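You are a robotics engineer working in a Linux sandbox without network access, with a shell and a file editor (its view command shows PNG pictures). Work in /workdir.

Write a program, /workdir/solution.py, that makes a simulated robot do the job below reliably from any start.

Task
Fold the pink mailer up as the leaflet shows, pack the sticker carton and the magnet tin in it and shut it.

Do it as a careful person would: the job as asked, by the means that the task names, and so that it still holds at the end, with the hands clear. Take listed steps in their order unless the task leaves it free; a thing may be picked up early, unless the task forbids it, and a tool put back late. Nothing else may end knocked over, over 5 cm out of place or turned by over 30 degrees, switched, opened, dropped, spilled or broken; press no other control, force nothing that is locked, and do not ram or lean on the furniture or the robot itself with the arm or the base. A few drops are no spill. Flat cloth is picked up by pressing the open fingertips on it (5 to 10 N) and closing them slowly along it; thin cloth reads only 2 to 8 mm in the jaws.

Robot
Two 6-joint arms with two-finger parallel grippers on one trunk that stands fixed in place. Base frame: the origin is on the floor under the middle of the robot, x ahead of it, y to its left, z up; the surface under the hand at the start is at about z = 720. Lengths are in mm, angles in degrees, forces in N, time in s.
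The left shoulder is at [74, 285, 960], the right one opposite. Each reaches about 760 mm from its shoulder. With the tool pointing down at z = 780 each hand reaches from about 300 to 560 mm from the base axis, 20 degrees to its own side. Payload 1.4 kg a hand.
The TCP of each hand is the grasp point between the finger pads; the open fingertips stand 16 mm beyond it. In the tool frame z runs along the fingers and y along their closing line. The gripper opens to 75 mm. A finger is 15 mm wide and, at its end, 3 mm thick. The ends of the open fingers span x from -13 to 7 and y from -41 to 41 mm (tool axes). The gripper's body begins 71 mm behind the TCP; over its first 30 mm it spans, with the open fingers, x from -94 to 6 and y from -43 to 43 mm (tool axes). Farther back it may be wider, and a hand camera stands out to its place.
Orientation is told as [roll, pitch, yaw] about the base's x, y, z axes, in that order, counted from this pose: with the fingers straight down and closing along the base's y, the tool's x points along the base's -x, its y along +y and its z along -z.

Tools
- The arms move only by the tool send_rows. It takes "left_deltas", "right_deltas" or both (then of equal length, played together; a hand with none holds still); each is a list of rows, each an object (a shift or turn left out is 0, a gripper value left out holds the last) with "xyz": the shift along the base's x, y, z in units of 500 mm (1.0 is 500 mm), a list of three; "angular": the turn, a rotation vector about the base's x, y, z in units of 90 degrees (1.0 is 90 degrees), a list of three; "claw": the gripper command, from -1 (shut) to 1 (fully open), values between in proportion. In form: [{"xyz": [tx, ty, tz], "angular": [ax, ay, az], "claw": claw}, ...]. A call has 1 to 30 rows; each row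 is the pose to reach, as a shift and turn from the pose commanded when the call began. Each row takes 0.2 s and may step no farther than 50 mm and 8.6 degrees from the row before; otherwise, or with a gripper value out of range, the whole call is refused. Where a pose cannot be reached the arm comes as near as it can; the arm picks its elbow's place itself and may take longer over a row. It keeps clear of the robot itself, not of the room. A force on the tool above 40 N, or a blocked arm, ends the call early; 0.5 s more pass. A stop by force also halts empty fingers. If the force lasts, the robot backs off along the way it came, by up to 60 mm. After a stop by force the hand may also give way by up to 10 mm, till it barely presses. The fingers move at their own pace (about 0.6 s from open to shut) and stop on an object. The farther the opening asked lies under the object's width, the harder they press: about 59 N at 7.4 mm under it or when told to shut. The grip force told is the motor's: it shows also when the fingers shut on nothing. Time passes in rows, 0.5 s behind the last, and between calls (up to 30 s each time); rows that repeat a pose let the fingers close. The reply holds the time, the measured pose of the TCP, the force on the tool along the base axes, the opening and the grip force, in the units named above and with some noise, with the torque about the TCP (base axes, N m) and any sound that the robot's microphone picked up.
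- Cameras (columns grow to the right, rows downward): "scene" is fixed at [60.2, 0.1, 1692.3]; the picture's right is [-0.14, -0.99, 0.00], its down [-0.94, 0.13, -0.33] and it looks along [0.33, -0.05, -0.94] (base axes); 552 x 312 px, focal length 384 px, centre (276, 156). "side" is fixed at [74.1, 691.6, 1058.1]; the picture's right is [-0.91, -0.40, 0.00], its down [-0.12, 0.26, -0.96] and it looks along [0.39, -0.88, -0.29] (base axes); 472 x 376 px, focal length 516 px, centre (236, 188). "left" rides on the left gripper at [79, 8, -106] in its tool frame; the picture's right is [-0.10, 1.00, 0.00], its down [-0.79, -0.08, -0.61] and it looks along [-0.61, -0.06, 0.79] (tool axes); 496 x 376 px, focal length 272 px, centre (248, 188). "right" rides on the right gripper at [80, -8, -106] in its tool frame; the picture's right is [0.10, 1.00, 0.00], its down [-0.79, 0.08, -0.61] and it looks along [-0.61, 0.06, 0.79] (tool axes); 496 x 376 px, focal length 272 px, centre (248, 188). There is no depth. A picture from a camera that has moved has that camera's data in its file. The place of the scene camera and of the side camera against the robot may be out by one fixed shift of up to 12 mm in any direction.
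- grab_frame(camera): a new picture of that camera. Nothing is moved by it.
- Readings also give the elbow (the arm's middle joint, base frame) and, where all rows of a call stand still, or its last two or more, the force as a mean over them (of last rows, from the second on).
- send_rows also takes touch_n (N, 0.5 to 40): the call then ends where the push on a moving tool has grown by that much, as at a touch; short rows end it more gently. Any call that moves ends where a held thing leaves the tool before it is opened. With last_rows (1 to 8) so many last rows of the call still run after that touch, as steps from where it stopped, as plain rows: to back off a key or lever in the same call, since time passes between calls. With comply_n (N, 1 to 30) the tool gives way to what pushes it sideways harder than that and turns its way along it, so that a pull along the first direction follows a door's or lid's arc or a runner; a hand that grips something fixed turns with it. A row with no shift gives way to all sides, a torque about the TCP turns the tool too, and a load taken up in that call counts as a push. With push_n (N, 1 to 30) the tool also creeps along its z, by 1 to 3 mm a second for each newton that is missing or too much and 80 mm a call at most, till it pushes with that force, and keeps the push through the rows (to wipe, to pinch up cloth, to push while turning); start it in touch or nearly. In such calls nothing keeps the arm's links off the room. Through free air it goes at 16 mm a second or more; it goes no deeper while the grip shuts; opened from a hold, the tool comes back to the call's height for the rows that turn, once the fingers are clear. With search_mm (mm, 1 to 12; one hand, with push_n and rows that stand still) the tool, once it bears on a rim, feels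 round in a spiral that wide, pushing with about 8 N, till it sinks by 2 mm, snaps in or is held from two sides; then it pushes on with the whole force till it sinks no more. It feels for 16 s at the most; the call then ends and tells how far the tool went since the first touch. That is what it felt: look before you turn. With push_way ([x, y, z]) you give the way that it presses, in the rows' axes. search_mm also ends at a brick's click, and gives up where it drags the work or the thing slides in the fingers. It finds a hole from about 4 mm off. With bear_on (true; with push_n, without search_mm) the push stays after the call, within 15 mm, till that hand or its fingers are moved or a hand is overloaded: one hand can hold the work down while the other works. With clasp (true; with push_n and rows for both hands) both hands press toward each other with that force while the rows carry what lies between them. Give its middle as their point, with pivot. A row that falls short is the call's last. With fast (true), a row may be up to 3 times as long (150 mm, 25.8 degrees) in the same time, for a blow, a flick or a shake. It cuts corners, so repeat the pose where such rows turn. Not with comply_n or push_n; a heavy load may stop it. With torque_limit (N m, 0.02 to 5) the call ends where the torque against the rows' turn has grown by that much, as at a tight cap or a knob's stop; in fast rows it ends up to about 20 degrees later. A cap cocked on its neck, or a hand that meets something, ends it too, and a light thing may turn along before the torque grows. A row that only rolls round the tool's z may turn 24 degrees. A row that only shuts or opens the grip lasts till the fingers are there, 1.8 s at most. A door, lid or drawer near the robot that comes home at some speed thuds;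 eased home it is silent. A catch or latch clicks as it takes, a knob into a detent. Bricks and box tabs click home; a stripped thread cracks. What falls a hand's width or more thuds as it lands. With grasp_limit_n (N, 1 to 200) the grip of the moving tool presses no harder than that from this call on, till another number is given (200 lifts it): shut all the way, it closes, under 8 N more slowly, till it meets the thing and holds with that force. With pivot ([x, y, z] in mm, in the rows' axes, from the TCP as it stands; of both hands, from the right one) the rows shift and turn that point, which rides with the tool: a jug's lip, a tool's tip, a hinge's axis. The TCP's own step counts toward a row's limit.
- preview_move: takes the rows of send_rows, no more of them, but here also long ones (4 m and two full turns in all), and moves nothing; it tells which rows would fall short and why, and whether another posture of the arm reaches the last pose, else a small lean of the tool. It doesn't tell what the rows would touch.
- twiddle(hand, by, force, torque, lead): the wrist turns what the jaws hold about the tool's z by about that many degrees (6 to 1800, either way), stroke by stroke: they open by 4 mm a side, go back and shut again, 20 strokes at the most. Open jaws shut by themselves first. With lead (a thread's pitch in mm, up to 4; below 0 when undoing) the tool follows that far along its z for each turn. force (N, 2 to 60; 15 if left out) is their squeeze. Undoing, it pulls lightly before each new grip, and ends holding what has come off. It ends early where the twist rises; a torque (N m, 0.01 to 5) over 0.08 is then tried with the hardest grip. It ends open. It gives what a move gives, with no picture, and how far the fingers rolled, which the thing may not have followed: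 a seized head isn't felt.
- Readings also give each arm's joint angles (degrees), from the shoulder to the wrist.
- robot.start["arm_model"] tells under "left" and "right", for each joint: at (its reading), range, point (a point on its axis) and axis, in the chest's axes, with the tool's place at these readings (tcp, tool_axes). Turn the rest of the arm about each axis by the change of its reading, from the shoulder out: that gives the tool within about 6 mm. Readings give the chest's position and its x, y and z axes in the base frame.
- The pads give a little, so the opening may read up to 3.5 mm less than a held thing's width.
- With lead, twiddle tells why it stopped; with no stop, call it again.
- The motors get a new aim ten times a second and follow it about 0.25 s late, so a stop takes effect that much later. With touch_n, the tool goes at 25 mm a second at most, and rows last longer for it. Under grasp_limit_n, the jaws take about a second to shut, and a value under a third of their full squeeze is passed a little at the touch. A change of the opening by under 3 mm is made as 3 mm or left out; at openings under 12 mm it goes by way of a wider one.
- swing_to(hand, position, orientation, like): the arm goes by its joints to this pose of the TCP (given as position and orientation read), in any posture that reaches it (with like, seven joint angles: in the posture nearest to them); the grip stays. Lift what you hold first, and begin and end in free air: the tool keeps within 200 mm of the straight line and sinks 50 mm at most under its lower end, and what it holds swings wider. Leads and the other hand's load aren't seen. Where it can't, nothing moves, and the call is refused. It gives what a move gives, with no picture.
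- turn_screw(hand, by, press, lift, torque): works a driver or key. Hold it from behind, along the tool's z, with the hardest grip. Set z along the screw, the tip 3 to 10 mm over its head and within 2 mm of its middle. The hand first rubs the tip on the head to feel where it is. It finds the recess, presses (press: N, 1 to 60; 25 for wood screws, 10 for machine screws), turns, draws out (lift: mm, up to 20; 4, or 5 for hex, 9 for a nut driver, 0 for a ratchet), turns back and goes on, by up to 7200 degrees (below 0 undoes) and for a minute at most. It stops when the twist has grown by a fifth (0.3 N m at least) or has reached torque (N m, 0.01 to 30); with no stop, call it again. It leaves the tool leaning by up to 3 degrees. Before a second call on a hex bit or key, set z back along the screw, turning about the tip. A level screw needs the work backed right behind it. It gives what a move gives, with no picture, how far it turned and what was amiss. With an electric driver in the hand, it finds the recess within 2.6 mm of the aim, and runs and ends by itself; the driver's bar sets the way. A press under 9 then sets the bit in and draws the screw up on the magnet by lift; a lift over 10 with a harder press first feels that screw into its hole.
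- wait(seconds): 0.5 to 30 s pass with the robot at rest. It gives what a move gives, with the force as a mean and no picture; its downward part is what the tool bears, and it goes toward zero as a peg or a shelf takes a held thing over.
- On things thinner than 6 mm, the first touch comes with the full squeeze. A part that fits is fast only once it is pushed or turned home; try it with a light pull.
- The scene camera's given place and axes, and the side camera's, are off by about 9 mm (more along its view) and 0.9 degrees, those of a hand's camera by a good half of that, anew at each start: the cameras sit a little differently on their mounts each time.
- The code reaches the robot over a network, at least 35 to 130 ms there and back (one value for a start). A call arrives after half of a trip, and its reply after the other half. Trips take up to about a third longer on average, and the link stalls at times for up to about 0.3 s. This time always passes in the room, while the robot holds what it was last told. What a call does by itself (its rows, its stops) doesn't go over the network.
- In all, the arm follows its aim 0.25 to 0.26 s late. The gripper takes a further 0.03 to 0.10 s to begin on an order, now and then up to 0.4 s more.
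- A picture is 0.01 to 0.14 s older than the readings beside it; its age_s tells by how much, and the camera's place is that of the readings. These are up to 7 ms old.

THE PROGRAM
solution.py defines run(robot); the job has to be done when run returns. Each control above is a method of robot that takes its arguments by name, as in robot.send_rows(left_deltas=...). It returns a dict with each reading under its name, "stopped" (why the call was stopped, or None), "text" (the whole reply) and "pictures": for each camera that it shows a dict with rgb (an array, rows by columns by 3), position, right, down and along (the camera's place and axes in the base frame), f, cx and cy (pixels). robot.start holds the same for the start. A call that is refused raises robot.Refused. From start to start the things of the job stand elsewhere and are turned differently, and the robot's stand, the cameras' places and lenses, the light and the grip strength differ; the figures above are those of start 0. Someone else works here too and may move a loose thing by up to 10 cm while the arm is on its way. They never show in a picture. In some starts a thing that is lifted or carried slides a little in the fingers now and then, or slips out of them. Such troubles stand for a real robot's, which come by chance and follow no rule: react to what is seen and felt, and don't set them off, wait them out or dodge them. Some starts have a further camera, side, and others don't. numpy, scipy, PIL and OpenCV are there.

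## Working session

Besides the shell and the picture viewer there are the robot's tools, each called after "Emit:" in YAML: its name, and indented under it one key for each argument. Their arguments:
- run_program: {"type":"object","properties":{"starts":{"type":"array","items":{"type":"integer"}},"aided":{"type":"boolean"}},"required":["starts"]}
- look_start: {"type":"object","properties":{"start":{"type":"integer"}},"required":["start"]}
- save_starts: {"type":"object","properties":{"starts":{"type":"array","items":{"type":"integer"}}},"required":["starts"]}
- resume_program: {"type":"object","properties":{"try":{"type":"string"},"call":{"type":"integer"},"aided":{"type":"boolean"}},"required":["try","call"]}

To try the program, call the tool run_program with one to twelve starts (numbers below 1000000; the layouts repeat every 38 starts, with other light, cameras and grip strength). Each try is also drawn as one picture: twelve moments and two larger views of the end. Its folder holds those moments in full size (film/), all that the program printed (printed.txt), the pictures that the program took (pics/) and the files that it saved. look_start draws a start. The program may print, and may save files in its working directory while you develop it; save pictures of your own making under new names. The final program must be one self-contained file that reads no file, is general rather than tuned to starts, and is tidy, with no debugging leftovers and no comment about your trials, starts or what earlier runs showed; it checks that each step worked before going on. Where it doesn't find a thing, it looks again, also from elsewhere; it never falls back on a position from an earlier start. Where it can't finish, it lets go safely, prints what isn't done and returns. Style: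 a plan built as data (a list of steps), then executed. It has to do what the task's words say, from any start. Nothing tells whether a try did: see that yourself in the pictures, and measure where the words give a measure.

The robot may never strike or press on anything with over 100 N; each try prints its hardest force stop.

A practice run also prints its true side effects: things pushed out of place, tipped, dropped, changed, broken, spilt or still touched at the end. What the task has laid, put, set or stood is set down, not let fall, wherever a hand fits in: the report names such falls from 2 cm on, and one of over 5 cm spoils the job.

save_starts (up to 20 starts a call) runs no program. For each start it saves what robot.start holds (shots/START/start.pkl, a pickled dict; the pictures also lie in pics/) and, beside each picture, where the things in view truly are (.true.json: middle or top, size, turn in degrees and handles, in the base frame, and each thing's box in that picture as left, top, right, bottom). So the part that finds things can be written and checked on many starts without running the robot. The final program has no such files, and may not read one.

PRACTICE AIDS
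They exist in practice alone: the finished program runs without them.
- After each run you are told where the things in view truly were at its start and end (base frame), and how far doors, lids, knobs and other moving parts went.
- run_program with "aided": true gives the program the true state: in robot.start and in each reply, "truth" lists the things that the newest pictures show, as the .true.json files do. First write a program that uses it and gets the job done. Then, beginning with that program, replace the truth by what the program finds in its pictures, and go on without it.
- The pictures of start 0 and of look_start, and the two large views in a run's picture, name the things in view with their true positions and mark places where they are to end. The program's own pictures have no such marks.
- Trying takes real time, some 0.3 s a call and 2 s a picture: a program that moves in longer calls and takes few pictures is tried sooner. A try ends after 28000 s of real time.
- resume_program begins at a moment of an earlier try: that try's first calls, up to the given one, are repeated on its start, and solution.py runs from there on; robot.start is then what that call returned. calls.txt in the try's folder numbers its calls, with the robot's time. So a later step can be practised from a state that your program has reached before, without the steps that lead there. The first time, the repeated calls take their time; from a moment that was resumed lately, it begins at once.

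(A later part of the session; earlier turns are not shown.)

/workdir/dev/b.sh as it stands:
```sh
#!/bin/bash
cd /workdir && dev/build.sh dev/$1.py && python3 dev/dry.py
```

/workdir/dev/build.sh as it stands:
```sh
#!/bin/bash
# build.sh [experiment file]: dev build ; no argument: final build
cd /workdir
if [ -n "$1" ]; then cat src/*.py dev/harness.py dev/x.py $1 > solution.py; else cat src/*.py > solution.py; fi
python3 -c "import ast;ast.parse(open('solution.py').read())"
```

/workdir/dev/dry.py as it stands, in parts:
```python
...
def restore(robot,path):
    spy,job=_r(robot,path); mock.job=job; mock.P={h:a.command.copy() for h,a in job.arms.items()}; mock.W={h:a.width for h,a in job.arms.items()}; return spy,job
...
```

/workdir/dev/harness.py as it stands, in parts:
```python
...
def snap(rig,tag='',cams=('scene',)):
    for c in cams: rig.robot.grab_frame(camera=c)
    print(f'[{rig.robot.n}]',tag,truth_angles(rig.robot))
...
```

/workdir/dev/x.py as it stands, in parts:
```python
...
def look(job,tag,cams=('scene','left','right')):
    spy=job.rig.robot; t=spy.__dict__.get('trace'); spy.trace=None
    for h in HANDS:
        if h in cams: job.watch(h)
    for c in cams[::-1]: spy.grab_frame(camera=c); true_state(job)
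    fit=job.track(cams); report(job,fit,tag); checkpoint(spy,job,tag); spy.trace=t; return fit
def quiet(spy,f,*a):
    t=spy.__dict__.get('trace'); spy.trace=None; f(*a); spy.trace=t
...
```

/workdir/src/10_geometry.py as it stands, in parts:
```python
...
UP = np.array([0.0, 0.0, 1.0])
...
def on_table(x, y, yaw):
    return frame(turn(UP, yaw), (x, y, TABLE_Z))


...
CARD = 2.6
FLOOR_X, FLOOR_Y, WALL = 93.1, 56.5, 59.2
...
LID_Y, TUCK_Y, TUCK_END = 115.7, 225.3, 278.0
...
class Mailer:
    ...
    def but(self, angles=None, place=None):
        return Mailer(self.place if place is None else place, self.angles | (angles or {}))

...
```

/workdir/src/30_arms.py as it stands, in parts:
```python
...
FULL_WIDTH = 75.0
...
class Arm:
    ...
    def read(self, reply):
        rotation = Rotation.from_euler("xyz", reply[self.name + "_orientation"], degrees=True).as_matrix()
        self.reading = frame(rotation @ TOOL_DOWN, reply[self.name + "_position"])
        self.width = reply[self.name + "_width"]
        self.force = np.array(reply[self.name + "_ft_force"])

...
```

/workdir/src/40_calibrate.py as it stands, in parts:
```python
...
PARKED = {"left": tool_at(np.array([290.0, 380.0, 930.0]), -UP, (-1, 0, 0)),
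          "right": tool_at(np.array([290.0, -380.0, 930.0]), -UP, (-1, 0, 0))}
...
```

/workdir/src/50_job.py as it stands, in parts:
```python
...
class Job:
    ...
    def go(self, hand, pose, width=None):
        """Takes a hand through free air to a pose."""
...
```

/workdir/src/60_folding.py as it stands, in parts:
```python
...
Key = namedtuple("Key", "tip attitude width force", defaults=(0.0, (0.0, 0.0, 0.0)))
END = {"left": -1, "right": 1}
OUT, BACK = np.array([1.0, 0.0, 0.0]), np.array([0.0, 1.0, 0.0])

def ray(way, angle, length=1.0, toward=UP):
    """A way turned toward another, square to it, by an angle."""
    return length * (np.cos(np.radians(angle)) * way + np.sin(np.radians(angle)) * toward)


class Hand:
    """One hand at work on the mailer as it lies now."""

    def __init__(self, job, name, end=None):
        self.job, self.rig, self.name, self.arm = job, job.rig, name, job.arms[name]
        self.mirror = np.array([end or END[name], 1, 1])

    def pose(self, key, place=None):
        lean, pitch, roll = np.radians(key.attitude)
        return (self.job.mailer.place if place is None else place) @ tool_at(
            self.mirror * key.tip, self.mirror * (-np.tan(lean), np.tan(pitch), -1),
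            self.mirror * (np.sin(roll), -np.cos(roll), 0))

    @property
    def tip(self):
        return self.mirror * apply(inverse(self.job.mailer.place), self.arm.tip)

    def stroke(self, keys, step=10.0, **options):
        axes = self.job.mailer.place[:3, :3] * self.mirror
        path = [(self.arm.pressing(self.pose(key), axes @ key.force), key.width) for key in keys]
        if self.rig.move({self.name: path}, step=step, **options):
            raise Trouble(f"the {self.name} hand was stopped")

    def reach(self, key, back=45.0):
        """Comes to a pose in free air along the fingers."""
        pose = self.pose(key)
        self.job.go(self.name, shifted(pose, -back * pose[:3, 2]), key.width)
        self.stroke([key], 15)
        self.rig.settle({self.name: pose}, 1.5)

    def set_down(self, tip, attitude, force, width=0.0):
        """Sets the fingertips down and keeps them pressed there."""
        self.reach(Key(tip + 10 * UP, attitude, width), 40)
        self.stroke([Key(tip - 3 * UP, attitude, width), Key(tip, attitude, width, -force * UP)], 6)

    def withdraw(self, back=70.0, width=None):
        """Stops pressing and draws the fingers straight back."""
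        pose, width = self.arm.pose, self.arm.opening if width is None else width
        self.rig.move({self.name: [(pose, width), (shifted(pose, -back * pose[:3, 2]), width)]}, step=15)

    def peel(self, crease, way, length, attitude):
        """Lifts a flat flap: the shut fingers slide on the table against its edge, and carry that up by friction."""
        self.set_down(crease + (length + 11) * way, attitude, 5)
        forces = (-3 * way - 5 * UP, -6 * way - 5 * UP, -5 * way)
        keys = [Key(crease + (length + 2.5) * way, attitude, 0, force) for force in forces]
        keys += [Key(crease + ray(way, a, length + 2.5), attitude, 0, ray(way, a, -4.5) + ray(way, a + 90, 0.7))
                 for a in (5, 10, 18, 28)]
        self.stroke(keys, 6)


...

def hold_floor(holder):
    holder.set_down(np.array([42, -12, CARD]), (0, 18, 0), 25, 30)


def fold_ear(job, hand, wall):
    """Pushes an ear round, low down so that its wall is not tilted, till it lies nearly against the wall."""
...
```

```bash
cd /workdir && cat src_old/60_folding_v1.py; cat dev/e12.py; cat dev/e13.py
```

```text
# ---------------------------------------------------------------- ways to fold

def polar(angle, radius=1.0):
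    return radius * np.array([np.cos(np.radians(angle)), np.sin(np.radians(angle)), 0.0])


def crease_frame(mailer, name, along=0.0):
    """A frame on a crease: x into the unfolded flap, y the way it folds; along shifts it by the blank's x or y."""
    parent, hinge, way, _ = PANELS[name]
    x = np.array([*way, 0.0])
    spot = np.array([*hinge, CARD / 2]) + along * np.abs(x[[1, 0, 2]])
    return mailer.frames()[parent] @ frame(np.column_stack([x, UP, np.cross(x, UP)]), spot)


def fold_tool(crease, tip, lean):
    """The tool across a level crease, camera toward the robot, leaning out over the flap by an angle."""
    axis = crease[:3, 2]
    return tool_at(apply(crease, tip), -crease[:3, :3] @ polar(90 - lean), -axis * np.sign(axis[0]))


def press(job, hand, pose, force, width=0.0):
    """Sets the fingertips down and keeps them pressed there."""
    arm = job.arms[hand]
    job.go(hand, shifted(pose, 45 * UP), width)
    job.rig.move({hand: [shifted(pose, 10 * UP)]})
    job.rig.settle({hand: shifted(pose, 10 * UP)})
    drift = (arm.aim[:3, 3] - arm.pose[:3, 3]) * (1, 1, 0)
    job.rig.move({hand: [shifted(pose, drift - 4 * UP), shifted(arm.pressing(pose, -force * UP), drift)]}, step=6)


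def lift_off(job, hand, rise=50.0):
    arm = job.arms[hand]
    job.rig.move({hand: [arm.pose, shifted(arm.pose, rise * UP)]}, step=20)


def rock_up(job, hand, name, reach, along=0.0, lean=30.0):
    """Raises a flat flap: one finger stands beside its crease, the other takes its edge, and the hand rocks."""
    arm, crease = job.arms[hand], crease_frame(job.mailer, name, along)

    def rocked(angle, width):
        inner = np.array([reach - width + 4 * (width == FULL_WIDTH), -CARD / 2, 0])
        return fold_tool(crease, inner + polar(angle, width / 2), -angle)

    press(job, hand, rocked(-2, FULL_WIDTH), 22, FULL_WIDTH)
    strokes = [(-2, 67), (-2, 67), (-2, 67), (0.2 * lean, 67), (0.4 * lean, 64), (0.6 * lean, 64), (0.8 * lean, 61), (lean, 61)]
    job.rig.move({hand: [(arm.pressing(rocked(angle, width), -22 * UP), width) for angle, width in strokes]},
                 step=6, swing=4, hold=1)
    job.rig.move({hand: [(arm.pressing(rocked(lean, 68), -8 * UP), FULL_WIDTH)]}, hold=2)
    job.rig.move({hand: [shifted(arm.pose, crease[:3, :3] @ (8, 25, 0)), shifted(arm.pose, crease[:3, :3] @ (8, 70, 0))]})


def sweep(job, hand, crease, radius, end, tool, most=22.0):
    """Pushes a flap round its crease with the fingertips, leading them by the force that it takes."""
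    arm = job.arms[hand]
    for _ in range(16):
        x, y, _ = apply(inverse(crease), arm.tip)
        angle = (np.degrees(np.arctan2(y, x)) + 60) % 360 - 60
        force = max(0.0, arm.push() @ crease[:3, :3] @ polar(angle + 90))
        if angle > end - 2 or force > most:
            break
        goal = min(angle + 18, end + 2)
        job.rig.move({hand: [arm.pressing(tool(polar(a, radius(a)), a), (force + 0.5) * crease[:3, :3] @ polar(a + 90))
                             for a in np.linspace(angle, goal, 4)[1:]]}, step=8)
    return angle
def run(robot):
    spy,job=restore(robot,'025_start19/ck_0071.pkl'); rig=job.rig; box=job.mailer.place
    r=rig.arms['right']; l=rig.arms['left']; I=inverse(box); R=box[:3,:3]
    def F(a,z,t,w,X=-30):
        c=np.array([0,-np.cos(np.radians(t)),np.sin(np.radians(t))]); p=np.array([0,-np.sin(np.radians(t)),-np.cos(np.radians(t))])
        return box@tool_at(np.array([X,-56.5+a,z])+c*w/2,p,np.array([-1.,0,0]))
    def s(tag=''):
        T=I@r.pose; y=T[:3,1]*np.sign(T[1,1]); m=apply(T,TIP); f=(I[:3,:3]@spring(r))[1:]; b=np.radians(tr(spy).get('fw',0))
        B=(m-y*r.width/2)[1:]
        print(tag,'B',B,'r %.0f'%np.hypot(B[0]+56.5,B[1]),'w',r.width,'g',spy.last['right_grip_force'],'F',f,'tan %.1f'%(f[0]*np.sin(b)+f[1]*np.cos(b)),'fw',tr(spy).get('fw'),truth_angles(spy)[4:32])
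    job.go('left',PARKED['left'])
    job.go('right',F(12,50,-2,75),75); rig.move({'right':[F(12,12,-2,75)]}); rig.settle({'right':F(12,12,-2,75)}); spy.grab_frame(camera='scene')
    rig.move({'right':[F(12,-3,-2,75),r.pressing(F(12,0,-2,75),(0,0,-22))]},step=6); s('down')
    rig.move({'right':[(r.pressing(F(10,0,-2,68),(0,0,-22)),67)]},hold=3); s('shut')
    for t,w in ((6,67),(12,64),(20,64),(26,61),(32,61)):
        rig.move({'right':[(r.pressing(F(w-57,0,t,w),(0,0,-22)),w)]},step=6,swing=4); s(t)
    rig.move({'right':[(r.pressing(F(4,0,32,68),(0,0,-8)),75)]},hold=2); s('open')
    rig.move({'right':[(F(4,25,32,75),75),F(4,70,20,75)]},hold=2); s('up')
    job.mailer=job.mailer.but({'front':tr(spy)['fw']}); checkpoint(spy,job,'rocked')
    H=box@tool_at(np.array([-25,28,0.]),(0,-.7,-1),np.array([-1.,0,0]))
    job.go('left',shifted(H,(0,0,50)),0); rig.move({'left':[shifted(H,(0,0,12))]}); rig.move({'left':[shifted(H,(0,0,-3)),l.pressing(H,(0,0,-28))]},step=6)
    A=lambda b,rr,t=-35: F(-rr*np.cos(np.radians(b)),rr*np.sin(np.radians(b)),t,0)
    job.go('right',F(-75,40,-35,0),0); rig.move({'right':[F(-75,10,-35,0)]}); rig.move({'right':[F(-72,1,-35,0),F(-50,1,-35,0)]},step=7); s('under')
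    for b in range(15,215,15):
        rig.move({'right':[A(b,44)]},step=7); s(b)
        if tr(spy)['fw']>160: break
    for b in range(b-20,60,-20):
        rig.move({'right':[A(b,44)]},step=7); s(b)
    rig.move({'right':[shifted(r.aim,(0,-30,50))],'left':[l.pose,shifted(l.pose,(0,20,60))]}); s('end')
    job.mailer=job.mailer.but({'front':tr(spy)['fw']}); checkpoint(spy,job,'front')
def fold_front(job):
    rig=job.rig; r=rig.arms['right']; m=job.mailer
    hold=crease_frame(m,'back',-25); c=crease_frame(m,'front',-25)
    press(job,'left',fold_tool(hold,(-34,-1.3,0),28),28)
    T=lambda p,a=0: fold_tool(c,p,35)
    job.go('right',T((75,40,0)),0); rig.move({'right':[T((75,10,0))]}); rig.move({'right':[T((70,0,0)),T((48,0,0))]},step=7)
    sweep(job,'right',c,lambda a:np.interp(a,(0,30,60),(52,49,45)),163,T)
    rig.move({'right':[T(polar(a,45)) for a in (150,130,110,90,70)]+[T((40,70,0))]},step=12)
    lift_off(job,'left')
def run(robot):
    spy,job=restore(robot,'026_start19/ck_0086.pkl'); rig=job.rig
    fold_front(job)
    fit=job.track(choices=[[{'front':a} for a in range(0,120,6)]]); report(job,fit); overlay(fit,'o1')
    checkpoint(spy,job,'front')
    job.go('right',PARKED['right'])
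    rock_up(job,'left','tuck',52.7,-25)
    fit=job.track(('scene',),choices=[[{'tuck':a} for a in range(0,40,6)]]); report(job,fit)
    checkpoint(spy,job,'tuck')
    m=job.mailer; hold=crease_frame(m,'front',-25); c=crease_frame(m,'back',-25); l=rig.arms['left']
    press(job,'right',fold_tool(hold,(-44,-1.3,0),18),28)
    T=lambda p,a=0: fold_tool(c,p,45)
    job.go('left',T((240,40,0)),0); rig.move({'left':[T((240,10,0))]}); rig.move({'left':[T((234,0,0)),T((205,0,0))]},step=7)
    for rr,a,f in ((200,10,.5),(190,30,.8),(180,52,1),(160,58,1.3),(110,63,2),(60,66,3.5),(45,66,4.5)):
        rig.move({'left':[l.pressing(T(polar(a,rr)),c[:3,:3]@(polar(a+90,f)-polar(a,.6*f)))]},step=12); print(rr,a,apply(inverse(c),l.tip),tr(spy))  if 0 else print(rr,a,apply(inverse(c),l.tip),' '.join(w for w in truth_angles(spy).split() if not w.endswith(('=0','=-0'))))
        spy.grab_frame(camera='side')
    checkpoint(spy,job,'under')
    sweep(job,'left',c,lambda a:45,163,T,16); spy.grab_frame(camera='side')
    rig.move({'left':[T(polar(a,45)) for a in (150,130,110,90,70)]+[T((70,30,0)),T((130,30,0)),T((190,60,0))]},step=12)
    lift_off(job,'right',90); snap(rig)
```

```bash
cd /workdir && python3 - <<'E'
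s=open('src/60_folding.py').read()
a=s.index('    def peel('); b=s.index('def hold_floor')
new='''    def rock(self, crease, way, length):
        """Raises a flat flap a little: one finger stands beside its crease, the other takes its edge, and the hand rocks."""
        def key(angle, width, force=22.0):
            inner = crease + (length - min(width, 71)) * way
            return Key(inner + ray(way, angle, width / 2), across(way, -angle), width, -force * UP)

        self.set_down(*key(-2, FULL_WIDTH)[:2], 22, FULL_WIDTH)
        rocking = ((-2, 67), (-2, 67), (-2, 67), (6, 67), (12, 64), (18, 64), (24, 61), (30, 61))
        self.stroke([key(*point) for point in rocking], 6, swing=4, hold=1)
        self.stroke([key(30, 68, 8)._replace(width=FULL_WIDTH)], hold=2)
        self.stroke([Key(self.tip + 8 * way + rise * UP, across(way, -30), FULL_WIDTH) for rise in (25, 70)], 30)

    def slip_under(self, crease, way, length, lean):
        """Slides the shut fingers along the table under the edge of a flap that is raised a little."""
        self.reach(Key(crease + (length + 16) * way + 10 * UP, across(way, lean)), 35)
        self.stroke([Key(crease + (length + out) * way + CARD / 2 * UP, across(way, lean)) for out in (11, -12)], 7)


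# ---------------------------------------------------------------- folding

def lay_over(hand, crease, way, attitude):
    """Pushes a wall over till it lies nearly flat on the floor, so that it springs back to upright."""
    def key(angle, radius, force=0.0):
        return Key(crease + ray(way, angle, radius), attitude, 0, ray(way, angle + 90, force))

    arc = ((20, 50, 1.5), (40, 48, 2.5), (60, 45, 3), (90, 45, 4), (115, 45, 5), (132, 45, 6.5), (145, 45, 12), (155, 45, 17),
           (165, 45, 21))
    for point in arc:
      hand.stroke([key(*point)], 8)
    hand.stroke([key(angle, 45) for angle in (155, 140, 120, 100, 80, 60)] + [key(35, 75)], 9)


def raise_front(job, holder, worker):
    crease, way = np.array([25, -FLOOR_Y, 0]), -BACK
    worker.rock(crease, way, WALL)
    holder.set_down(np.array([25, 22, CARD]), across(BACK, 28), 28)
    worker.slip_under(crease, way, WALL, 35)
    lay_over(worker, crease, way, across(way, 35))
    job.mailer = job.mailer.but({"front": 85.0, "left front ear": -38.0, "right front ear": -38.0})
    worker.withdraw()
    holder.withdraw()


def raise_back(job, holder, worker):
    crease, way, attitude = np.array([25, FLOOR_Y, 0]), BACK, across(BACK, 45)
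    worker.rock(np.array([25, TUCK_Y, 0]), way, TUCK_END - TUCK_Y)
    holder.set_down(np.array([25, -14, CARD]), across(-BACK, 18), 28)
    worker.slip_under(crease, way, TUCK_END - FLOOR_Y, 45)
    lid_over = ((200, 14, 0.5), (190, 30, 0.8), (180, 52, 1), (160, 58, 1.3), (110, 63, 2), (70, 66, 3))
    worker.stroke([Key(crease + ray(way, angle, radius), attitude, 0, ray(way, angle + 90, force) - ray(way, angle, 0.6 * force))
                   for radius, angle, force in lid_over], 12)
    worker.stroke([Key(crease + out * way + up * UP, attitude) for out, up in ((60, 60), (100, 50), (85, 10))], 15)
    worker.stroke([Key(crease + out * way + CARD / 2 * UP, attitude) for out in (72, 48)], 7)
    lay_over(worker, crease, way, attitude)
    worker.stroke([Key(crease + out * way + 25 * UP, attitude) for out in (110, 200)], 20)
    job.mailer = job.mailer.but({"back": 85.0, "lid": -35.0})
    holder.withdraw(90)


'''
s=s[:a]+new+s[b:]
s=s.replace('''class Hand:''','''def across(way, lean):
    """The attitude in which the fingers close along a way and the wrist leans that way."""
    return lean * way[0], -lean * way[1], 90 * abs(way[1])


class Hand:''')
open('src/60_folding.py','w').write(s)
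E
cat > dev/e18.py <<'E'
def run(robot):
    spy,job=restore(robot,'025_start19/ck_0071.pkl'); rig=job.rig; snap(rig); spy.trace=job
    L,R=Hand(job,'left',-1),Hand(job,'right',-1)
    raise_front(job,L,R); look(job,'front')
    raise_back(job,R,L); look(job,'back')
    job.go('right',PARKED['right']); quiet(spy,pinch_turn,job,L,on_table(420,0,-90)); look(job,'turned')
    L,R=Hand(job,'left'),Hand(job,'right')
    for w,h in ((R,L),(L,R)):
        quiet(spy,hold_floor,h); fold_ear(job,w,'back'); fold_ear(job,w,'front'); w.withdraw(); h.withdraw(); look(job,'ears')
E
dev/b.sh e18
```

```text
[72]  
  74 r(-25,-82,9) w75 F(0,0,-0) | 
  75 r(-43,-107,-51) w75 F(-0,-0,-0) | 
  76 r(-17,-53,-61) w61 F(-0,-0,0) | 
  77 r(-22,-66,-12) w75 F(-0,-0,0) | 

h contextlib.redirect_stdout(out): g['run'](mock)
                                          ~~~~~~~~^^^^^^
  File "solution.py", line 1179, in run
    raise_front(job,L,R); look(job,'front')
    ~~~~~~~~~~~^^^^^^^^^
  File "solution.py", line 1005, in raise_front
    worker.rock(crease, way, WALL)
    ~~~~~~~~~~~^^^^^^^^^^^^^^^^^^^
  File "solution.py", line 981, in rock
    self.stroke([Key(self.tip + 8 * way + rise * UP, across(way, -30), FULL_WIDTH) for rise in (25, 70)], 30)
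    ~~~~~~~~~~~^^^^^^^^^^^^^^^^^^^^^^^^^^^^^^^^^^^^^^^^^^^^^^^^^^^^^^^^^^^^^^^^^^^^^^^^^^^^^^^^^^^^^^^^^^^^^^
  File "solution.py", line 951, in stroke
    if self.rig.move({self.name: path}, step=step, **options):
       ~~~~~~~~~~~~~^^^^^^^^^^^^^^^^^^^^^^^^^^^^^^^^^^^^^^^^^
  File "solution.py", line 620, in move
    raise Trouble(f"the {name} hand cannot reach")
<run_path>.Trouble: the right hand cannot reach
```

```bash
cd /workdir && python3 - <<'E'
s=open('src/60_folding.py').read()
s=s.replace('''        self.stroke([Key(self.tip + 8 * way + rise * UP, across(way, -30), FULL_WIDTH) for rise in (25, 70)], 30)''',
'''        self.stroke([Key(key(30, 68).tip + 8 * way + rise * UP, across(way, lean), FULL_WIDTH)
                     for rise, lean in ((25, -25), (55, -5))], 30)''')
open('src/60_folding.py','w').write(s)
E
dev/b.sh e18
```

```text
dry ok t=207 []
```

Emit:
resume_program:
  try: "025_start19"
  call: 71
  aided: true

```text
start 19: the program crashed; ended at 237 s after 77 calls; force stops 0; side effects: none; picture: runs/038_start19/film.png
truly, at the start (base frame, mm): pink mailer middle [436.0, -38.0, 721.0], turned -84.0 degrees; sticker carton middle [576.0, 327.0, 728.0], turned -65.0 degrees; pink mailer inside top [440.0, -37.0, 723.0], turned -84.0 degrees; magnet tin middle [585.0, -243.0, 728.0], turned -157.0 degrees; pink mailer left front ear middle [339.0, 67.0, 721.0], turned to -0.0 degrees (shut 90.0, open 0.0); pink mailer left inner wall middle [415.0, 149.0, 721.0], turned to 0.0 degrees (shut 90.0, open 0.0); pink mailer left wall top middle [418.0, 117.0, 721.0], turned to 0.0 degrees (shut 90.0, open 0.0); pink mailer left outer wall middle [422.0, 85.0, 721.0], turned to -0.0 degrees (shut 90.0, open 0.0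); pink mailer front wall middle [351.0, -47.0, 721.0], turned to -0.0 degrees (shut 90.0, open 0.0); pink mailer left back ear middle [507.0, 86.0, 721.0], turned to 0.0 degrees (shut 90.0, open 0.0); pink mailer back wall middle [521.0, -28.0, 721.0], turned to -0.0 degrees (shut 90.0, open 0.0); pink mailer left lid wing middle [594.0, 85.0, 721.0], turned to 0.0 degrees (shut 90.0, open 0.0); pink mailer right front ear middle [365.0, -161.0, 721.0], turned to 0.0 degrees (shut 90.0, open 0.0); pink mailer right outer wall middle [450.0, -160.0, 721.0], turned to -0.0 degrees (shut 90.0, open 0.0); pink mailer right inner wall middle [457.0, -225.0, 721.0], turned to 0.0 degrees (shut 90.0, open 0.0); pink mailer lid middle [605.0, -19.0, 721.0], turned to 0.0 degrees (shut 90.0, open 0.0)
truly, at the end (base frame, mm): pink mailer middle [427.0, -16.0, 721.0], turned -4.0 degrees; sticker carton middle [576.0, 327.0, 728.0], turned -65.0 degrees; pink mailer inside top [427.0, -12.0, 723.0], turned -4.0 degrees; magnet tin middle [585.0, -243.0, 728.0], turned -157.0 degrees; pink mailer left lid wing middle [332.0, 106.0, 819.0], turned to 0.1 degrees (shut 90.0, open 0.0); pink mailer tuck flap middle [437.0, 126.0, 894.0], turned to 4.1 degrees (shut 90.0, open 0.0); pink mailer lid middle [435.0, 98.0, 818.0], turned to 17.9 degrees (shut 90.0, open 0.0); pink mailer left back ear middle [318.0, 66.0, 743.0], turned to 0.0 degrees (shut 90.0, open 0.0); pink mailer back wall middle [432.0, 59.0, 744.0], turned to 50.4 degrees (shut 90.0, open 0.0); pink mailer left wall top middle [272.0, -5.0, 722.0], turned to 0.1 degrees (shut 90.0, open 0.0); pink mailer left outer wall middle [304.0, -7.0, 722.0], turned to 0.0 degrees (shut 90.0, open 0.0); pink mailer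 left inner wall middle [239.0, -3.0, 722.0], turned to -0.0 degrees (shut 90.0, open 0.0); pink mailer right lid wing middle [539.0, 91.0, 819.0], turned to 0.0 degrees (shut 90.0, open 0.0); pink mailer left front ear middle [307.0, -92.0, 725.0], turned to 0.0 degrees (shut 90.0, open 0.0); pink mailer right back ear middle [547.0, 50.0, 743.0], turned to 0.3 degrees (shut 90.0, open 0.0); pink mailer front wall middle [421.0, -101.0, 725.0], turned to 6.7 degrees (shut 90.0, open 0.0)
truly, parts that move: pink mailer left front ear turns from 90 (shut) to 0 (open) degrees: -0 at the start, -0 to -0 on the way, 0 at the end; pink mailer left inner wall turns from 90 (shut) to 0 (open) degrees: 0 at the start, 0 to 0 on the way, -0 at the end; pink mailer left wall top turns from 90 (shut) to 0 (open) degrees: 0 at the start, 0 to 0.1 on the way, 0.1 at the end; pink mailer left outer wall turns from 90 (shut) to 0 (open) degrees: -0 at the start, -0.1 to -0 on the way, 0 at the end; pink mailer front wall turns from 90 (shut) to 0 (open) degrees: -0 at the start, -0 to 6.7 on the way, 6.7 at the end; pink mailer left back ear turns from 90 (shut) to 0 (open) degrees: 0 at the start, 0 to 0 on the way, 0 at the end; pink mailer back wall turns from 90 (shut) to 0 (open) degrees: -0 at the start, -0.1 to 106.6 on the way, 50.4 at the end; pink mailer left lid wing turns from 90 (shut) to 0 (open) degrees: 0 at the start, 0 to 0.1 on the way, 0.1 at the end
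,-20) | 
  112 l(-25,237,11) w61 F(0,1,-21) | tf=4
  113 l(-24,242,18) w75 F(0,-0,-7) | 
  114 l(-26,247,70) w75 F(0,-0,1) | 
  116 r(-26,-16,14) w0 F(0,1,-1) | 
  118 r(-27,-18,-3) w0 F(-0,-0,-26) | 
  120 l(-24,295,11) w0 F(0,-0,-0) | 
  124 l(-27,275,-3) w0 F(0,-2,-1) | 
  125 l(-25,81,73) w0 F(0,-4,-2) | l=94 bw=24 tf=6
  126 l(-24,143,11) w0 F(0,-1,-1) | l=46 bw=12
  127 l(-22,108,4) w0 F(-0,-2,-1) | bw=14 l=58
  128 l(-23,105,14) w0 F(-0,-1,2) | bw=23 l=49
  129 l(-23,100,23) w0 F(-0,-3,3) | bw=33 l=46
  130 l(-23,90,35) w0 F(0,-6,0) | bw=48
  131 l(-24,63,40) w0 F(-0,-5,0) | bw=78 l=37
  132 l(-24,46,39) w0 F(0,-8,-3) | bw=99 l=7 tf=4
  133 l(-26,45,23) w0 F(0,-10,-5) | bw=107 l=-3
  134 l(-29,52,-2) w0 F(0,-13,-8) | bw=72 l=16 y=-16
  135 l(-30,52,-4) w0 F(0,-16,-16) | 
  136 l(-30,53,-6) w0 F(0,-16,-24) | 
  137 l(-28,118,38) w0 F(0,1,1) | l=18 bw=50
  138 l(-24,256,27) w0 F(-0,0,-0) | 
  139 r(-29,-44,78) w0 F(0,-1,2) | 
[147] back seen [425.7 -15.4] -3.5 front=7 back=51 lid=18 tuck=4 lt=-1 lw=-0 share 0.86 n 821
     true box [427.0, -16.0, 721.0] yaw -4.0 tilt 0 bw=50 fw=7 l=18 tf=4
== checkpoint 147 back t=233.5
Traceback (most recent call last):
  File "solution.py", line 1182, in run
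    job.go('right',PARKED['right']); quiet(spy,pinch_turn,job,L,on_table(420,0,-90)); look(job,'turned')
                                     ~~~~~^^^^^^^^^^^^^^^^^^^^^^^^^^^^^^^^^^^^^^^^^^
  File "solution.py", line 1168, in quiet
    t=spy.__dict__.get('trace'); spy.trace=None; f(*a); spy.trace=t
                                                 ~^^^^
  File "solution.py", line 1158, in pinch_turn
    hand.reach(k,50); hand.rig.move({hand.name:[(hand.arm.aim,0.5)]},hold=3)
    ~~~~~~~~~~^^^^^^
  File "solution.py", line 957, in reach
    self.job.go(self.name, shifted(pose, -back * pose[:3, 2]), key.width)
    ~~~~~~~~~~~^^^^^^^^^^^^^^^^^^^^^^^^^^^^^^^^^^^^^^^^^^^^^^^^^^^^^^^^^^
  File "solution.py", line 1175, in _qg
    t=self.rig.robot.__dict__.get('trace'); self.rig.robot.trace=None; _go(self,*a,**k); self.rig.robot.trace=t
                                                                       ~~~^^^^^^^^^^^^^
  File "solution.py", line 874, in go
    raise Trouble(f"the {hand} hand cannot reach")
<run_path>.Trouble: the left hand cannot reach
```

```bash
cd /workdir && head -32 runs/038_start19/printed.txt; grep -v '^ *\[.*\] \[' runs/028_start19/printed.txt | cut -c1-150 | head -30;  cat runs/026_start19/printed.txt | cut -c1-170 | head -16
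```

```text
[72]  box [427.0, -14.0, 722.0] yaw -4.0 tilt 0 bw=-0 fw=0 lbe=0 lfe=0 liw=0 llw=0 low=-0 lwt=0 l=0 rfe=0 rlw=0 tf=0
  74 r(-24,-82,13) w74 F(-0,0,-2) | x=427 y=-14 yaw=-4
  76 r(-27,-84,-3) w74 F(0,0,-21) | 
  77 r(-27,-75,13) w60 F(1,-1,-22) | fw=5
  78 r(-26,-81,21) w74 F(0,0,-10) | 
  79 r(-27,-86,69) w75 F(0,0,1) | 
  81 l(-26,23,15) w0 F(0,-1,-1) | 
  83 l(-26,28,-6) w0 F(-0,0,-26) | 
  85 r(-24,-134,11) w0 F(0,2,-1) | 
  87 r(-25,-115,-1) w0 F(0,4,-2) | fw=3
  88 r(-25,-105,17) w0 F(0,1,0) | fw=7
  89 r(-24,-86,37) w0 F(-0,-0,1) | 
  90 r(-24,-68,46) w0 F(0,-0,1) | 
  91 r(-26,-42,52) w0 F(0,0,0) | 
  92 r(-25,-25,45) w0 F(0,1,-1) | 
  93 r(-29,-18,30) w0 F(0,1,-1) | 
  94 r(-36,-17,6) w0 F(0,0,-1) | 
  95 r(-36,-19,0) w0 F(0,3,-8) | 
  96 r(-36,-20,-1) w0 F(0,4,-16) | 
  97 r(-24,-117,40) w0 F(-0,-1,2) | 
  98 r(-27,-158,94) w0 F(-0,-1,2) | 
  99 l(-27,58,53) w0 F(0,1,1) | 
[107] front seen [426.1 -13.3] -3.7 front=7 lt=1 share 0.86 n 806
     true box [427.0, -14.0, 722.0] yaw -4.0 tilt 0 fw=7
== checkpoint 107 front t=162.5
  109 l(-24,244,12) w75 F(0,0,-2) | 
  111 l(-25,245,-5) w75 F(-0,0,-20) | 
  112 l(-25,237,11) w61 F(0,1,-21) | tf=4
  113 l(-24,242,18) w75 F(0,-0,-7) | 
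  114 l(-26,247,70) w75 F(0,-0,1) | 
  116 r(-26,-16,14) w0 F(0,1,-1) | 
  118 r(-27,-18,-3) w0 F(-0,-0,-26) | 
[146]  box [427.0, -18.0, 721.0] yaw -4.0 tilt 0 bw=14 fw=86 lbe=0 lfe=-36 llw=0 low=-0 lwt=0 l=58 rfe=-36 rlw=0 row=0 tf=4
   sweep -0 r 52 f 0.0 rad 1.3 box [427.0, -18.0, 721.0] yaw -4.0 tilt 0 bw=14 fw=86 lfe=-36 l=58 rfe=-36 tf=4
   sweep 10 r 51 f 1.6 rad -0.5 box [427.0, -18.0, 721.0] yaw -4.0 tilt 0 bw=22 fw=86 lfe=-36 l=58 rfe=-36 tf=4
   sweep 22 r 50 f 2.8 rad 0.1 box [427.0, -18.0, 721.0] yaw -4.0 tilt 0 bw=31 fw=86 lfe=-36 l=58 rfe=-36 tf=4
   sweep 33 r 48 f 3.9 rad 0.7 box [427.0, -18.0, 721.0] yaw -4.0 tilt 0 bw=41 fw=86 lfe=-36 l=58 rfe=-36 tf=4
   sweep 50 r 47 f 4.3 rad 0.8 box [427.0, -18.0, 721.0] yaw -4.0 tilt 0 bw=54 fw=86 lfe=-36 l=58 rfe=-36 tf=4
   sweep 63 r 45 f 5.4 rad 1.7 box [427.0, -18.0, 721.0] yaw -4.0 tilt 0 bw=65 fw=86 lfe=-36 l=57 rfe=-36 tf=4
   sweep 79 r 44 f 6.1 rad 0.3 box [427.0, -18.0, 721.0] yaw -4.0 tilt 0 bw=79 fw=86 lfe=-36 l=36 rfe=-36 tf=4
   sweep 96 r 44 f 6.6 rad -0.2 box [427.0, -18.0, 721.0] yaw -4.0 tilt 0 bw=95 fw=86 lfe=-36 l=14 rfe=-36 tf=4
   sweep 115 r 43 f 6.4 rad -0.7 box [427.0, -18.0, 721.0] yaw -4.0 tilt 0 bw=113 fw=86 lfe=-36 l=-11 rfe=-36 tf=4
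   sweep 134 r 44 f 6.3 rad -0.4 box [427.0, -18.0, 721.0] yaw -4.0 tilt 0 bw=130 fw=86 lfe=-36 l=-35 rfe=-36 tf=4
   sweep 141 r 44 f 11.0 rad -0.1 box [427.0, -18.0, 721.0] yaw -4.0 tilt 0 bw=137 fw=86 lbe=-4 lfe=-36 l=-43 rbe=-4 rfe=-36 tf=4
   sweep 147 r 43 f 13.6 rad -0.0 box [427.0, -18.0, 721.0] yaw -4.0 tilt 0 bw=142 fw=86 lbe=-13 lfe=-36 l=-49 rbe=-13 rfe=-36 tf=4
   sweep 149 r 43 f 15.8 rad -0.2 box [427.0, -18.0, 721.0] yaw -4.0 tilt 0 bw=143 fw=86 lbe=-18 lfe=-36 l=-50 rbe=-18 rfe=-36 tf=4
[162]  box [427.0, -18.0, 721.0] yaw -4.0 tilt 0 bw=77 fw=86 lbe=-6 lfe=-36 llw=0 low=-0 lwt=0 l=-6 rbe=-6 rfe=-36 row=-0 tf=4
[165]  box [427.0, -18.0, 722.0] yaw -4.0 tilt 0 bw=77 fw=85 lbe=-6 lfe=-36 llw=0 low=-0 lwt=0 l=-6 rfe=-36 rlw=0 row=0 tf=4
[170]  seen [427.  -17.9] -3.5 front=85 back=75 lid=-4 tuck=4 lfe=-38 lbe=-4 rfe=-36 rbe=-5 share 0.85 n 871
     true box [427.0, -18.0, 722.0] yaw -4.0 tilt 0 bw=77 fw=85 lbe=-6 lfe=-36 l=-6 rfe=-36 tf=4
== checkpoint 170 back t=246.6
down B [-120.6   -4.1] r 64 w 74.4 g 0.0 F [ -0.8 -21.3] tan -21.3 fw 0.0 [427.0, -14.0, 722.0] yaw -4
shut B [-116.7   -4.1] r 60 w 69.2 g 14.8 F [ -0.7 -21.1] tan -21.1 fw 0.0 [427.0, -15.0, 721.0] yaw -4
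6 B [-115.6    3.5] r 59 w 68.8 g 13.0 F [ -0.9 -20.7] tan -20.7 fw 7.4 [427.0, -15.0, 721.0] yaw -4
12 B [-113.4    9.9] r 58 w 65.1 g 7.7 F [ -0.8 -20.8] tan -20.4 fw 13.2 [427.0, -14.0, 721.0] yaw -4
20 B [-109.9   19.1] r 57 w 64.8 g 5.0 F [ -0.7 -21. ] tan -19.7 fw 22.3 [427.0, -14.0, 721.0] yaw -4
26 B [-106.5   25.2] r 56 w 63.3 g 8.3 F [ -1.  -21.7] tan -19.4 fw 28.9 [427.0, -14.0, 721.0] yaw -4
32 B [-102.5   30.8] r 55 w 62.5 g 4.4 F [ -1.1 -22. ] tan -18.5 fw 35.9 [427.0, -14.0, 721.0] yaw -4
open B [-113.1   40.8] r 70 w 74.4 g 0.1 F [-0.8 -9.5] tan -9.5 fw 12.2 [427.0, -14.0, 721.0] yaw -4
up B [-123.8   92.9] r 115 w 74.7 g 0.0 F [0.3 0.4] tan 0.5 fw 12.2 [427.0, -14.0, 722.0] yaw -4
== checkpoint 86 rocked t=126.7
under B [-112.     0.1] r 55 w 0.0 g 40.7 F [ 1.7 -1.3] tan -1.0 fw 11.3 [427.0, -14.0, 721.0] yaw -4
15 B [-111.7    2.1] r 55 w 0.0 g 40.3 F [2.5 0.3] tan 0.8 fw 12.5 [427.0, -14.0, 721.0] yaw -4
30 B [-109.6   10. ] r 54 w 0.0 g 40.3 F [2.7 1.1] tan 2.0 fw 20.3 [427.0, -14.0, 721.0] yaw -4
45 B [-107.    16.5] r 53 w 0.0 g 39.8 F [3.5 1.6] tan 3.0 fw 26.8 [427.0, -14.0, 721.0] yaw -4
60 B [-103.7   21.8] r 52 w 0.0 g 40.2 F [5.2 0.8] tan 3.5 fw 32.9 [427.0, -14.0, 721.0] yaw -4
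75 B [-102.6   23. ] r 51 w 0.0 g 40.3 F [ 7.6 -0.1] tan 4.2 fw 34.4 [427.0, -14.0, 721.0] yaw -4
```

```bash
cd /workdir && tail -14 runs/025_start19/printed.txt | cut -c1-170; head -20 runs/027_start19/printed.txt | cut -c1-200
```

```text
16 A [-49.9  -0.6] B [-111.4   15.5] w 63.6 g 7.8 F [ -0.7 -21.2] fw 19.2 box [427.0, -14.0, 721.0] yaw -4
24 A [-53.3  -0.3] B [-86.   12.6] w 35.1 g 0.0 F [ -1.1 -19.9] fw 7.0 box [428.0, -14.0, 722.0] yaw -4
32 A [-55.6   0.5] B [-56.2   0.8] w 0.7 g 0.0 F [ -1.7 -18.3] fw 7.0 box [428.0, -16.0, 722.0] yaw -4
Traceback (most recent call last):
  File "solution.py", line 1016, in run
    rig.move({'right':[(r.pressing(F(9,0,t,w),(0,0,-22)),0)]},step=6,swing=4); s(t)
                        ~~~~~~~~~~^^^^^^^^^^^^^^^^^^^^^^
  File "solution.py", line 565, in pressing
    raise Trouble(f"the {self.name} hand cannot reach")
<run_path>.Trouble: the right hand cannot reach
   sweep -1 r 56 f 0.0 rad 3.0 box [427.0, -14.0, 721.0] yaw -4.0 tilt 0 fw=11
   sweep 9 r 55 f 1.4 rad 0.7 box [427.0, -14.0, 721.0] yaw -4.0 tilt 0 fw=19
   sweep 19 r 53 f 2.6 rad 1.0 box [427.0, -14.0, 721.0] yaw -4.0 tilt 0 fw=28
   sweep 27 r 52 f 3.8 rad 1.9 box [427.0, -14.0, 721.0] yaw -4.0 tilt 0 fw=35
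   sweep 40 r 51 f 4.3 rad 3.1 box [427.0, -14.0, 721.0] yaw -4.0 tilt 0 fw=46
   sweep 61 r 48 f 4.5 rad 2.1 box [427.0, -14.0, 721.0] yaw -4.0 tilt 0 fw=64
   sweep 84 r 47 f 3.9 rad -0.1 box [427.0, -14.0, 721.0] yaw -4.0 tilt 0 fw=86
   sweep 102 r 46 f 4.8 rad 0.6 box [427.0, -14.0, 721.0] yaw -4.0 tilt 0 fw=102
   sweep 121 r 47 f 4.9 rad 0.2 box [427.0, -14.0, 721.0] yaw -4.0 tilt 0 fw=120
   sweep 136 r 47 f 6.5 rad 0.5 box [427.0, -14.0, 721.0] yaw -4.0 tilt 0 fw=135 lfe=-1 rfe=-1
   sweep 145 r 47 f 11.8 rad 0.8 box [427.0, -14.0, 721.0] yaw -4.0 tilt 0 fw=142 lfe=-14 rfe=-14
   sweep 152 r 46 f 17.2 rad 1.4 box [427.0, -14.0, 721.0] yaw -4.0 tilt 0 fw=148 lfe=-32 rfe=-32
   sweep 163 r 46 f 18.2 rad 0.6 box [427.0, -14.0, 721.0] yaw -4.0 tilt 0 fw=160 lfe=-74 rfe=-74
[112]  seen [425.9 -15. ] -3.5 front=88 share 0.82 n 818
     true box [427.0, -14.0, 722.0] yaw -4.0 tilt 0 fw=88 lfe=-36 rfe=-36
== checkpoint 112 front t=167.7
   rocked 0 bw=-0 fw=88 lbe=0 liw=-0 llw=0 low=-0 lwt=0 l=0 rbe=0 rlw=0 row=-0 tf=5 0.1 60.3
[123]  seen [426.4 -18.3] -3.5 front=88 share 0.87 n 310
     true box [427.0, -18.0, 722.0] yaw -4.0 tilt 0 fw=88 tf=5
== checkpoint 123 tuck t=185.4
```

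```bash
cd /workdir && python3 - <<'E'
s=open('src/60_folding.py').read()
a=s.index('    def rock('); b=s.index('def hold_floor')
new='''    def rock(self, crease, way, length):
        """Raises a flat flap a little: one finger stands beside its crease, the other takes its edge, and the hand rocks."""
        def key(angle, width, force=22.0):
            inner = crease + (length - min(width, 71)) * way
            return Key(inner + ray(way, angle, width / 2), across(way, -angle), width, -force * UP)

        self.set_down(*key(-2, FULL_WIDTH)[:2], 22, FULL_WIDTH)
        self.stroke([key(-2, 66)], hold=3)
        for angle, width in ((12, 63), (26, 60), (34, 57)):
            self.stroke([key(angle, width)], 6, swing=5)
        self.stroke([key(34, 68, 8)._replace(width=FULL_WIDTH)], hold=2)
        self.stroke([Key(key(34, 68).tip + 8 * way + rise * UP, across(way, lean), FULL_WIDTH)
                     for rise, lean in ((25, -25), (55, -5))], 30)

    def scoop(self, edge, way, depth):
        """Slides the lower of the two fingers along the table under an edge that is raised a little."""
        start = lower_finger(edge + 9 * way + 2 * UP, way, SCOOP_LEAN, SCOOP_WIDTH)
        self.set_down(start.tip, start.attitude, 2, SCOOP_WIDTH)
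        for force in (3, 5, 7):
            self.stroke([start._replace(tip=start.tip - (depth + 9) * way, force=-force * way - 1.5 * UP)], 6)
            if (start.tip - self.tip) @ way > depth + 4:
                return True
        return False

    def sweep(self, crease, way, end, radius, lean, width, most=22.0):
        """Pushes a flap round its crease with a fingertip, leading that by the force it takes. Tells how far it got."""
        angle = 0.0
        for _ in range(24):
            offset = self.tip + ray(way, -lean(angle), width / 2) - crease
            angle = (np.degrees(np.arctan2(offset @ UP, offset @ way)) + 60) % 360 - 60
            force = max(0.0, self.push @ ray(way, angle + 90))
            if angle > end - 2 or force > most:
                break
            self.stroke([lower_finger(crease + ray(way, a, radius(a)), way, lean(a), width, ray(way, a + 90, force + 0.5))
                         for a in np.linspace(angle, min(angle + 18, end + 2), 4)[1:]], 8)
        return angle


# ---------------------------------------------------------------- folding

def ramp(*points):
    return lambda angle: np.interp(angle, *zip(*points))


def lay_over(hand, crease, way, lean, width):
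    """Pushes a wall over till it lies nearly flat on the floor, so that it springs back to upright."""
    hand.sweep(crease, way, 168, ramp((0, 48), (60, 45)), lean, width, 26)
    hand.stroke([lower_finger(crease + ray(way, angle, 45), way, lean(angle), width) for angle in range(160, 50, -20)], 9)


def raise_front(job, holder, worker):
    crease, way = np.array([25, -FLOOR_Y, 0]), -BACK
    worker.rock(crease, way, WALL)
    holder.set_down(np.array([25, 28, CARD]), across(BACK, 30), 28)
    print(worker.scoop(crease + WALL * way, way, 12))
    lay_over(worker, crease, way, ramp((20, SCOOP_LEAN), (100, 38)), SCOOP_WIDTH)
    job.mailer = job.mailer.but({"front": 85.0, "left front ear": -38.0, "right front ear": -38.0})
    worker.withdraw()
    holder.withdraw()


def raise_back(job, holder, worker):
    crease, way, attitude = np.array([25, FLOOR_Y, 0]), BACK, across(BACK, 45)
    worker.rock(np.array([25, TUCK_Y, 0]), way, TUCK_END - TUCK_Y)
    holder.set_down(np.array([25, -14, CARD]), across(-BACK, 18), 28)
    print(worker.scoop(np.array([25, TUCK_END, 0]), way, 20))
    worker.sweep(crease, way, 62, ramp((0, 200), (30, 190), (60, 165)), ramp((0, SCOOP_LEAN), (50, 45)), SCOOP_WIDTH)
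    worker.withdraw(50)
    worker.stroke([Key(crease + out * way + up * UP, attitude) for out, up in ((150, 70), (100, 30), (85, 10))], 15)
    worker.stroke([Key(crease + out * way + CARD / 2 * UP, attitude) for out in (72, 48)], 7)
    lay_over(worker, crease, way, ramp((0, 45)), 0)
    worker.stroke([Key(crease + out * way + 25 * UP, attitude) for out in (110, 200)], 20)
    job.mailer = job.mailer.but({"back": 85.0, "lid": -35.0})
    holder.withdraw(90)


'''
s=s[:a]+new+s[b:]
s=s.replace('''class Hand:''','''def lower_finger(tip, way, lean, width, force=(0.0, 0.0, 0.0)):
    """The key that puts the lower fingertip of a hand leaning along a way at a point."""
    return Key(tip - ray(way, -lean, width / 2), across(way, lean), width, force)


class Hand:''')
s=s.replace('''    def stroke(self''','''    @property
    def push(self):
        return self.mirror * (self.arm.push() @ self.job.mailer.place[:3, :3])

    def stroke(self''')
s=s.replace('''OUT, BACK =''','''SCOOP_LEAN, SCOOP_WIDTH = 60.0, 22.0
OUT, BACK =''')
open('src/60_folding.py','w').write(s)
E
cat > dev/e18.py <<'E'
def run(robot):
    spy,job=restore(robot,'025_start19/ck_0071.pkl'); rig=job.rig; snap(rig); spy.trace=job
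    L,R=Hand(job,'left',-1),Hand(job,'right',-1)
    raise_front(job,L,R); look(job,'front')
    raise_back(job,R,L); look(job,'back')
E
dev/b.sh e18
```

```text
dry ok t=115 []
```

Emit:
resume_program:
  try: "025_start19"
  call: 71
  aided: true

```text
start 19: the program crashed; ended at 255 s after 94 calls; force stops 1, the hardest at 41 N; side effects: order box is still touched; order box flap is still touched; picture: runs/039_start19/film.png
truly, at the start (base frame, mm): pink mailer middle [436.0, -38.0, 721.0], turned -84.0 degrees; sticker carton middle [576.0, 327.0, 728.0], turned -65.0 degrees; pink mailer inside top [440.0, -37.0, 723.0], turned -84.0 degrees; magnet tin middle [585.0, -243.0, 728.0], turned -157.0 degrees; pink mailer left front ear middle [339.0, 67.0, 721.0], turned to -0.0 degrees (shut 90.0, open 0.0); pink mailer left inner wall middle [415.0, 149.0, 721.0], turned to 0.0 degrees (shut 90.0, open 0.0); pink mailer left wall top middle [418.0, 117.0, 721.0], turned to 0.0 degrees (shut 90.0, open 0.0); pink mailer left outer wall middle [422.0, 85.0, 721.0], turned to -0.0 degrees (shut 90.0, open 0.0); pink mailer front wall middle [351.0, -47.0, 721.0], turned to -0.0 degrees (shut 90.0, open 0.0); pink mailer left back ear middle [507.0, 86.0, 721.0], turned to 0.0 degrees (shut 90.0, open 0.0); pink mailer back wall middle [521.0, -28.0, 721.0], turned to -0.0 degrees (shut 90.0, open 0.0); pink mailer left lid wing middle [594.0, 85.0, 721.0], turned to 0.0 degrees (shut 90.0, open 0.0); pink mailer right front ear middle [365.0, -161.0, 721.0], turned to 0.0 degrees (shut 90.0, open 0.0); pink mailer right outer wall middle [450.0, -160.0, 721.0], turned to -0.0 degrees (shut 90.0, open 0.0); pink mailer right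 inner wall middle [457.0, -225.0, 721.0], turned to 0.0 degrees (shut 90.0, open 0.0); pink mailer lid middle [605.0, -19.0, 721.0], turned to 0.0 degrees (shut 90.0, open 0.0)
truly, at the end (base frame, mm): pink mailer middle [430.0, -89.0, 721.0], turned -7.0 degrees; sticker carton middle [576.0, 327.0, 728.0], turned -65.0 degrees; pink mailer inside top [430.0, -85.0, 723.0], turned -7.0 degrees; magnet tin middle [585.0, -243.0, 728.0], turned -157.0 degrees; pink mailer tuck flap middle [458.0, 147.0, 747.0], turned to 60.3 degrees (shut 90.0, open 0.0); pink mailer lid middle [450.0, 80.0, 723.0], turned to 0.0 degrees (shut 90.0, open 0.0); pink mailer front wall middle [420.0, -174.0, 722.0], turned to 0.1 degrees (shut 90.0, open 0.0); pink mailer left outer wall middle [308.0, -75.0, 722.0], turned to 0.0 degrees (shut 90.0, open 0.0); pink mailer left lid wing middle [347.0, 93.0, 723.0], turned to 0.2 degrees (shut 90.0, open 0.0); pink mailer left front ear middle [306.0, -160.0, 722.0], turned to 0.1 degrees (shut 90.0, open 0.0); pink mailer back wall middle [440.0, -3.0, 722.0], turned to 0.8 degrees (shut 90.0, open 0.0); pink mailer left wall top middle [275.0, -71.0, 722.0], turned to 0.1 degrees (shut 90.0, open 0.0); pink mailer left back ear middle [326.0, 9.0, 722.0], turned to 0.2 degrees (shut 90.0, open 0.0); pink mailer right lid wing middle [553.0, 69.0, 723.0], turned to 0.1 degrees (shut 90.0, open 0.0); pink mailer right outer wall middle [552.0, -103.0, 722.0], turned to 0.1 degrees (shut 90.0, open 0.0); pink mailer right front ear middle [534.0, -186.0, 722.0], turned to 0.1 degrees (shut 90.0, open 0.0)
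truly, parts that move: pink mailer left front ear turns from 90 (shut) to 0 (open) degrees: -0 at the start, -0 to 0.1 on the way, 0.1 at the end; pink mailer left inner wall turns from 90 (shut) to 0 (open) degrees: 0 at the start, 0 to 0 on the way, -0 at the end; pink mailer left wall top turns from 90 (shut) to 0 (open) degrees: 0 at the start, 0 to 0.1 on the way, 0.1 at the end; pink mailer left outer wall turns from 90 (shut) to 0 (open) degrees: -0 at the start, -0 to 0.1 on the way, 0 at the end; pink mailer front wall turns from 90 (shut) to 0 (open) degrees: -0 at the start, -0 to 13.6 on the way, 0.1 at the end; pink mailer left back ear turns from 90 (shut) to 0 (open) degrees: 0 at the start, 0 to 0.2 on the way, 0.2 at the end; pink mailer back wall turns from 90 (shut) to 0 (open) degrees: -0 at the start, -0.1 to 55.9 on the way, 0.8 at the end; pink mailer left lid wing turns from 90 (shut) to 0 (open) degrees: 0 at the start, 0 to 0.2 on the way, 0.2 at the end
(-25,284,8) w22 F(-0,-0,-1) | 
  132 l(-26,250,8) w22 F(-0,-2,-1) | 
True
  133 l(-26,238,64) w22 F(0,-1,1) | tf=8 l=9 bw=10
  134 l(-25,206,113) w22 F(-0,-2,0) | l=13 bw=23
  135 l(-24,156,146) w22 F(0,-2,-1) | bw=43
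  136 l(-25,121,159) w22 F(0,-2,-0) | tf=2 bw=56
  137 l(-27,158,186) w22 F(0,0,2) | tf=6 bw=52 l=8
  138 l(-18,200,0) w2 F(2,-18,-7) | tf=56 l=-0 bw=0 y=-30
  139 l(-10,171,-0) w2 F(3,-23,-13) | x=433 y=-58 yaw=-6
  140 l(-10,171,1) w2 F(2,-21,-8) | tf=57
  141 l(-10,171,1) w2 F(2,-21,-8) | 
  142 l(-10,171,1) w2 F(2,-21,-8) | 
  143 l(-10,170,0) w2 F(2,-21,-8) | 
  144 l(-10,170,1) w2 F(2,-21,-8) | 
  145 l(-10,170,1) w2 F(2,-21,-8) | 
  146 l(-10,170,1) w2 F(2,-21,-8) | 
  147 l(-10,170,1) w2 F(2,-21,-8) | 
  148 l(-10,170,1) w2 F(2,-21,-8) | 
  149 l(-10,170,1) w2 F(2,-21,-8) | 
  150 l(-10,170,1) w2 F(2,-21,-8) | 
  151 l(-10,170,1) w2 F(2,-21,-8) | 
  152 l(-10,170,1) w2 F(2,-21,-8) | 
  153 l(-10,170,1) w2 F(2,-21,-8) | 
  154 l(-10,170,1) w2 F(2,-21,-8) | 
  155 l(-10,170,1) w2 F(2,-21,-8) | 
  156 l(-10,170,1) w2 F(2,-21,-8) | 
  157 l(-10,170,1) w2 F(2,-21,-8) | 
  158 l(-10,170,1) w2 F(2,-21,-8) | 
  159 l(-10,170,1) w2 F(2,-21,-8) | 
  160 l(-10,170,1) w2 F(2,-21,-8) | 
  161 l(-10,170,1) w2 F(2,-21,-8) | 
  162 l(-10,170,1) w2 F(2,-21,-8) | 
  163 l(-10,170,1) w2 F(2,-21,-8) | 
   [164] stopped: stopped in row 7 (right hand): the force on the tool passed its limit at 41 N (the readings are from after the stop); the commanded pose is now the measured one
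  165 l(-5,146,3) w2 F(0,-0,-1) | tf=60 x=430 y=-89
Traceback (most recent call last):
  File "solution.py", line 1207, in run
    raise_back(job,R,L); look(job,'back')
    ~~~~~~~~~~^^^^^^^^^
  File "solution.py", line 1051, in raise_back
    lay_over(worker, crease, way, ramp((0, 45)), 0)
    ~~~~~~~~^^^^^^^^^^^^^^^^^^^^^^^^^^^^^^^^^^^^^^^
  File "solution.py", line 1028, in lay_over
    hand.stroke([lower_finger(crease + ray(way, angle, 45), way, lean(angle), width) for angle in range(160, 50, -20)], 9)
    ~~~~~~~~~~~^^^^^^^^^^^^^^^^^^^^^^^^^^^^^^^^^^^^^^^^^^^^^^^^^^^^^^^^^^^^^^^^^^^^^^^^^^^^^^^^^^^^^^^^^^^^^^^^^^^^^^^^^^^
  File "solution.py", line 962, in stroke
    raise Trouble(f"the {self.name} hand was stopped")
<run_path>.Trouble: the left hand was stopped
```

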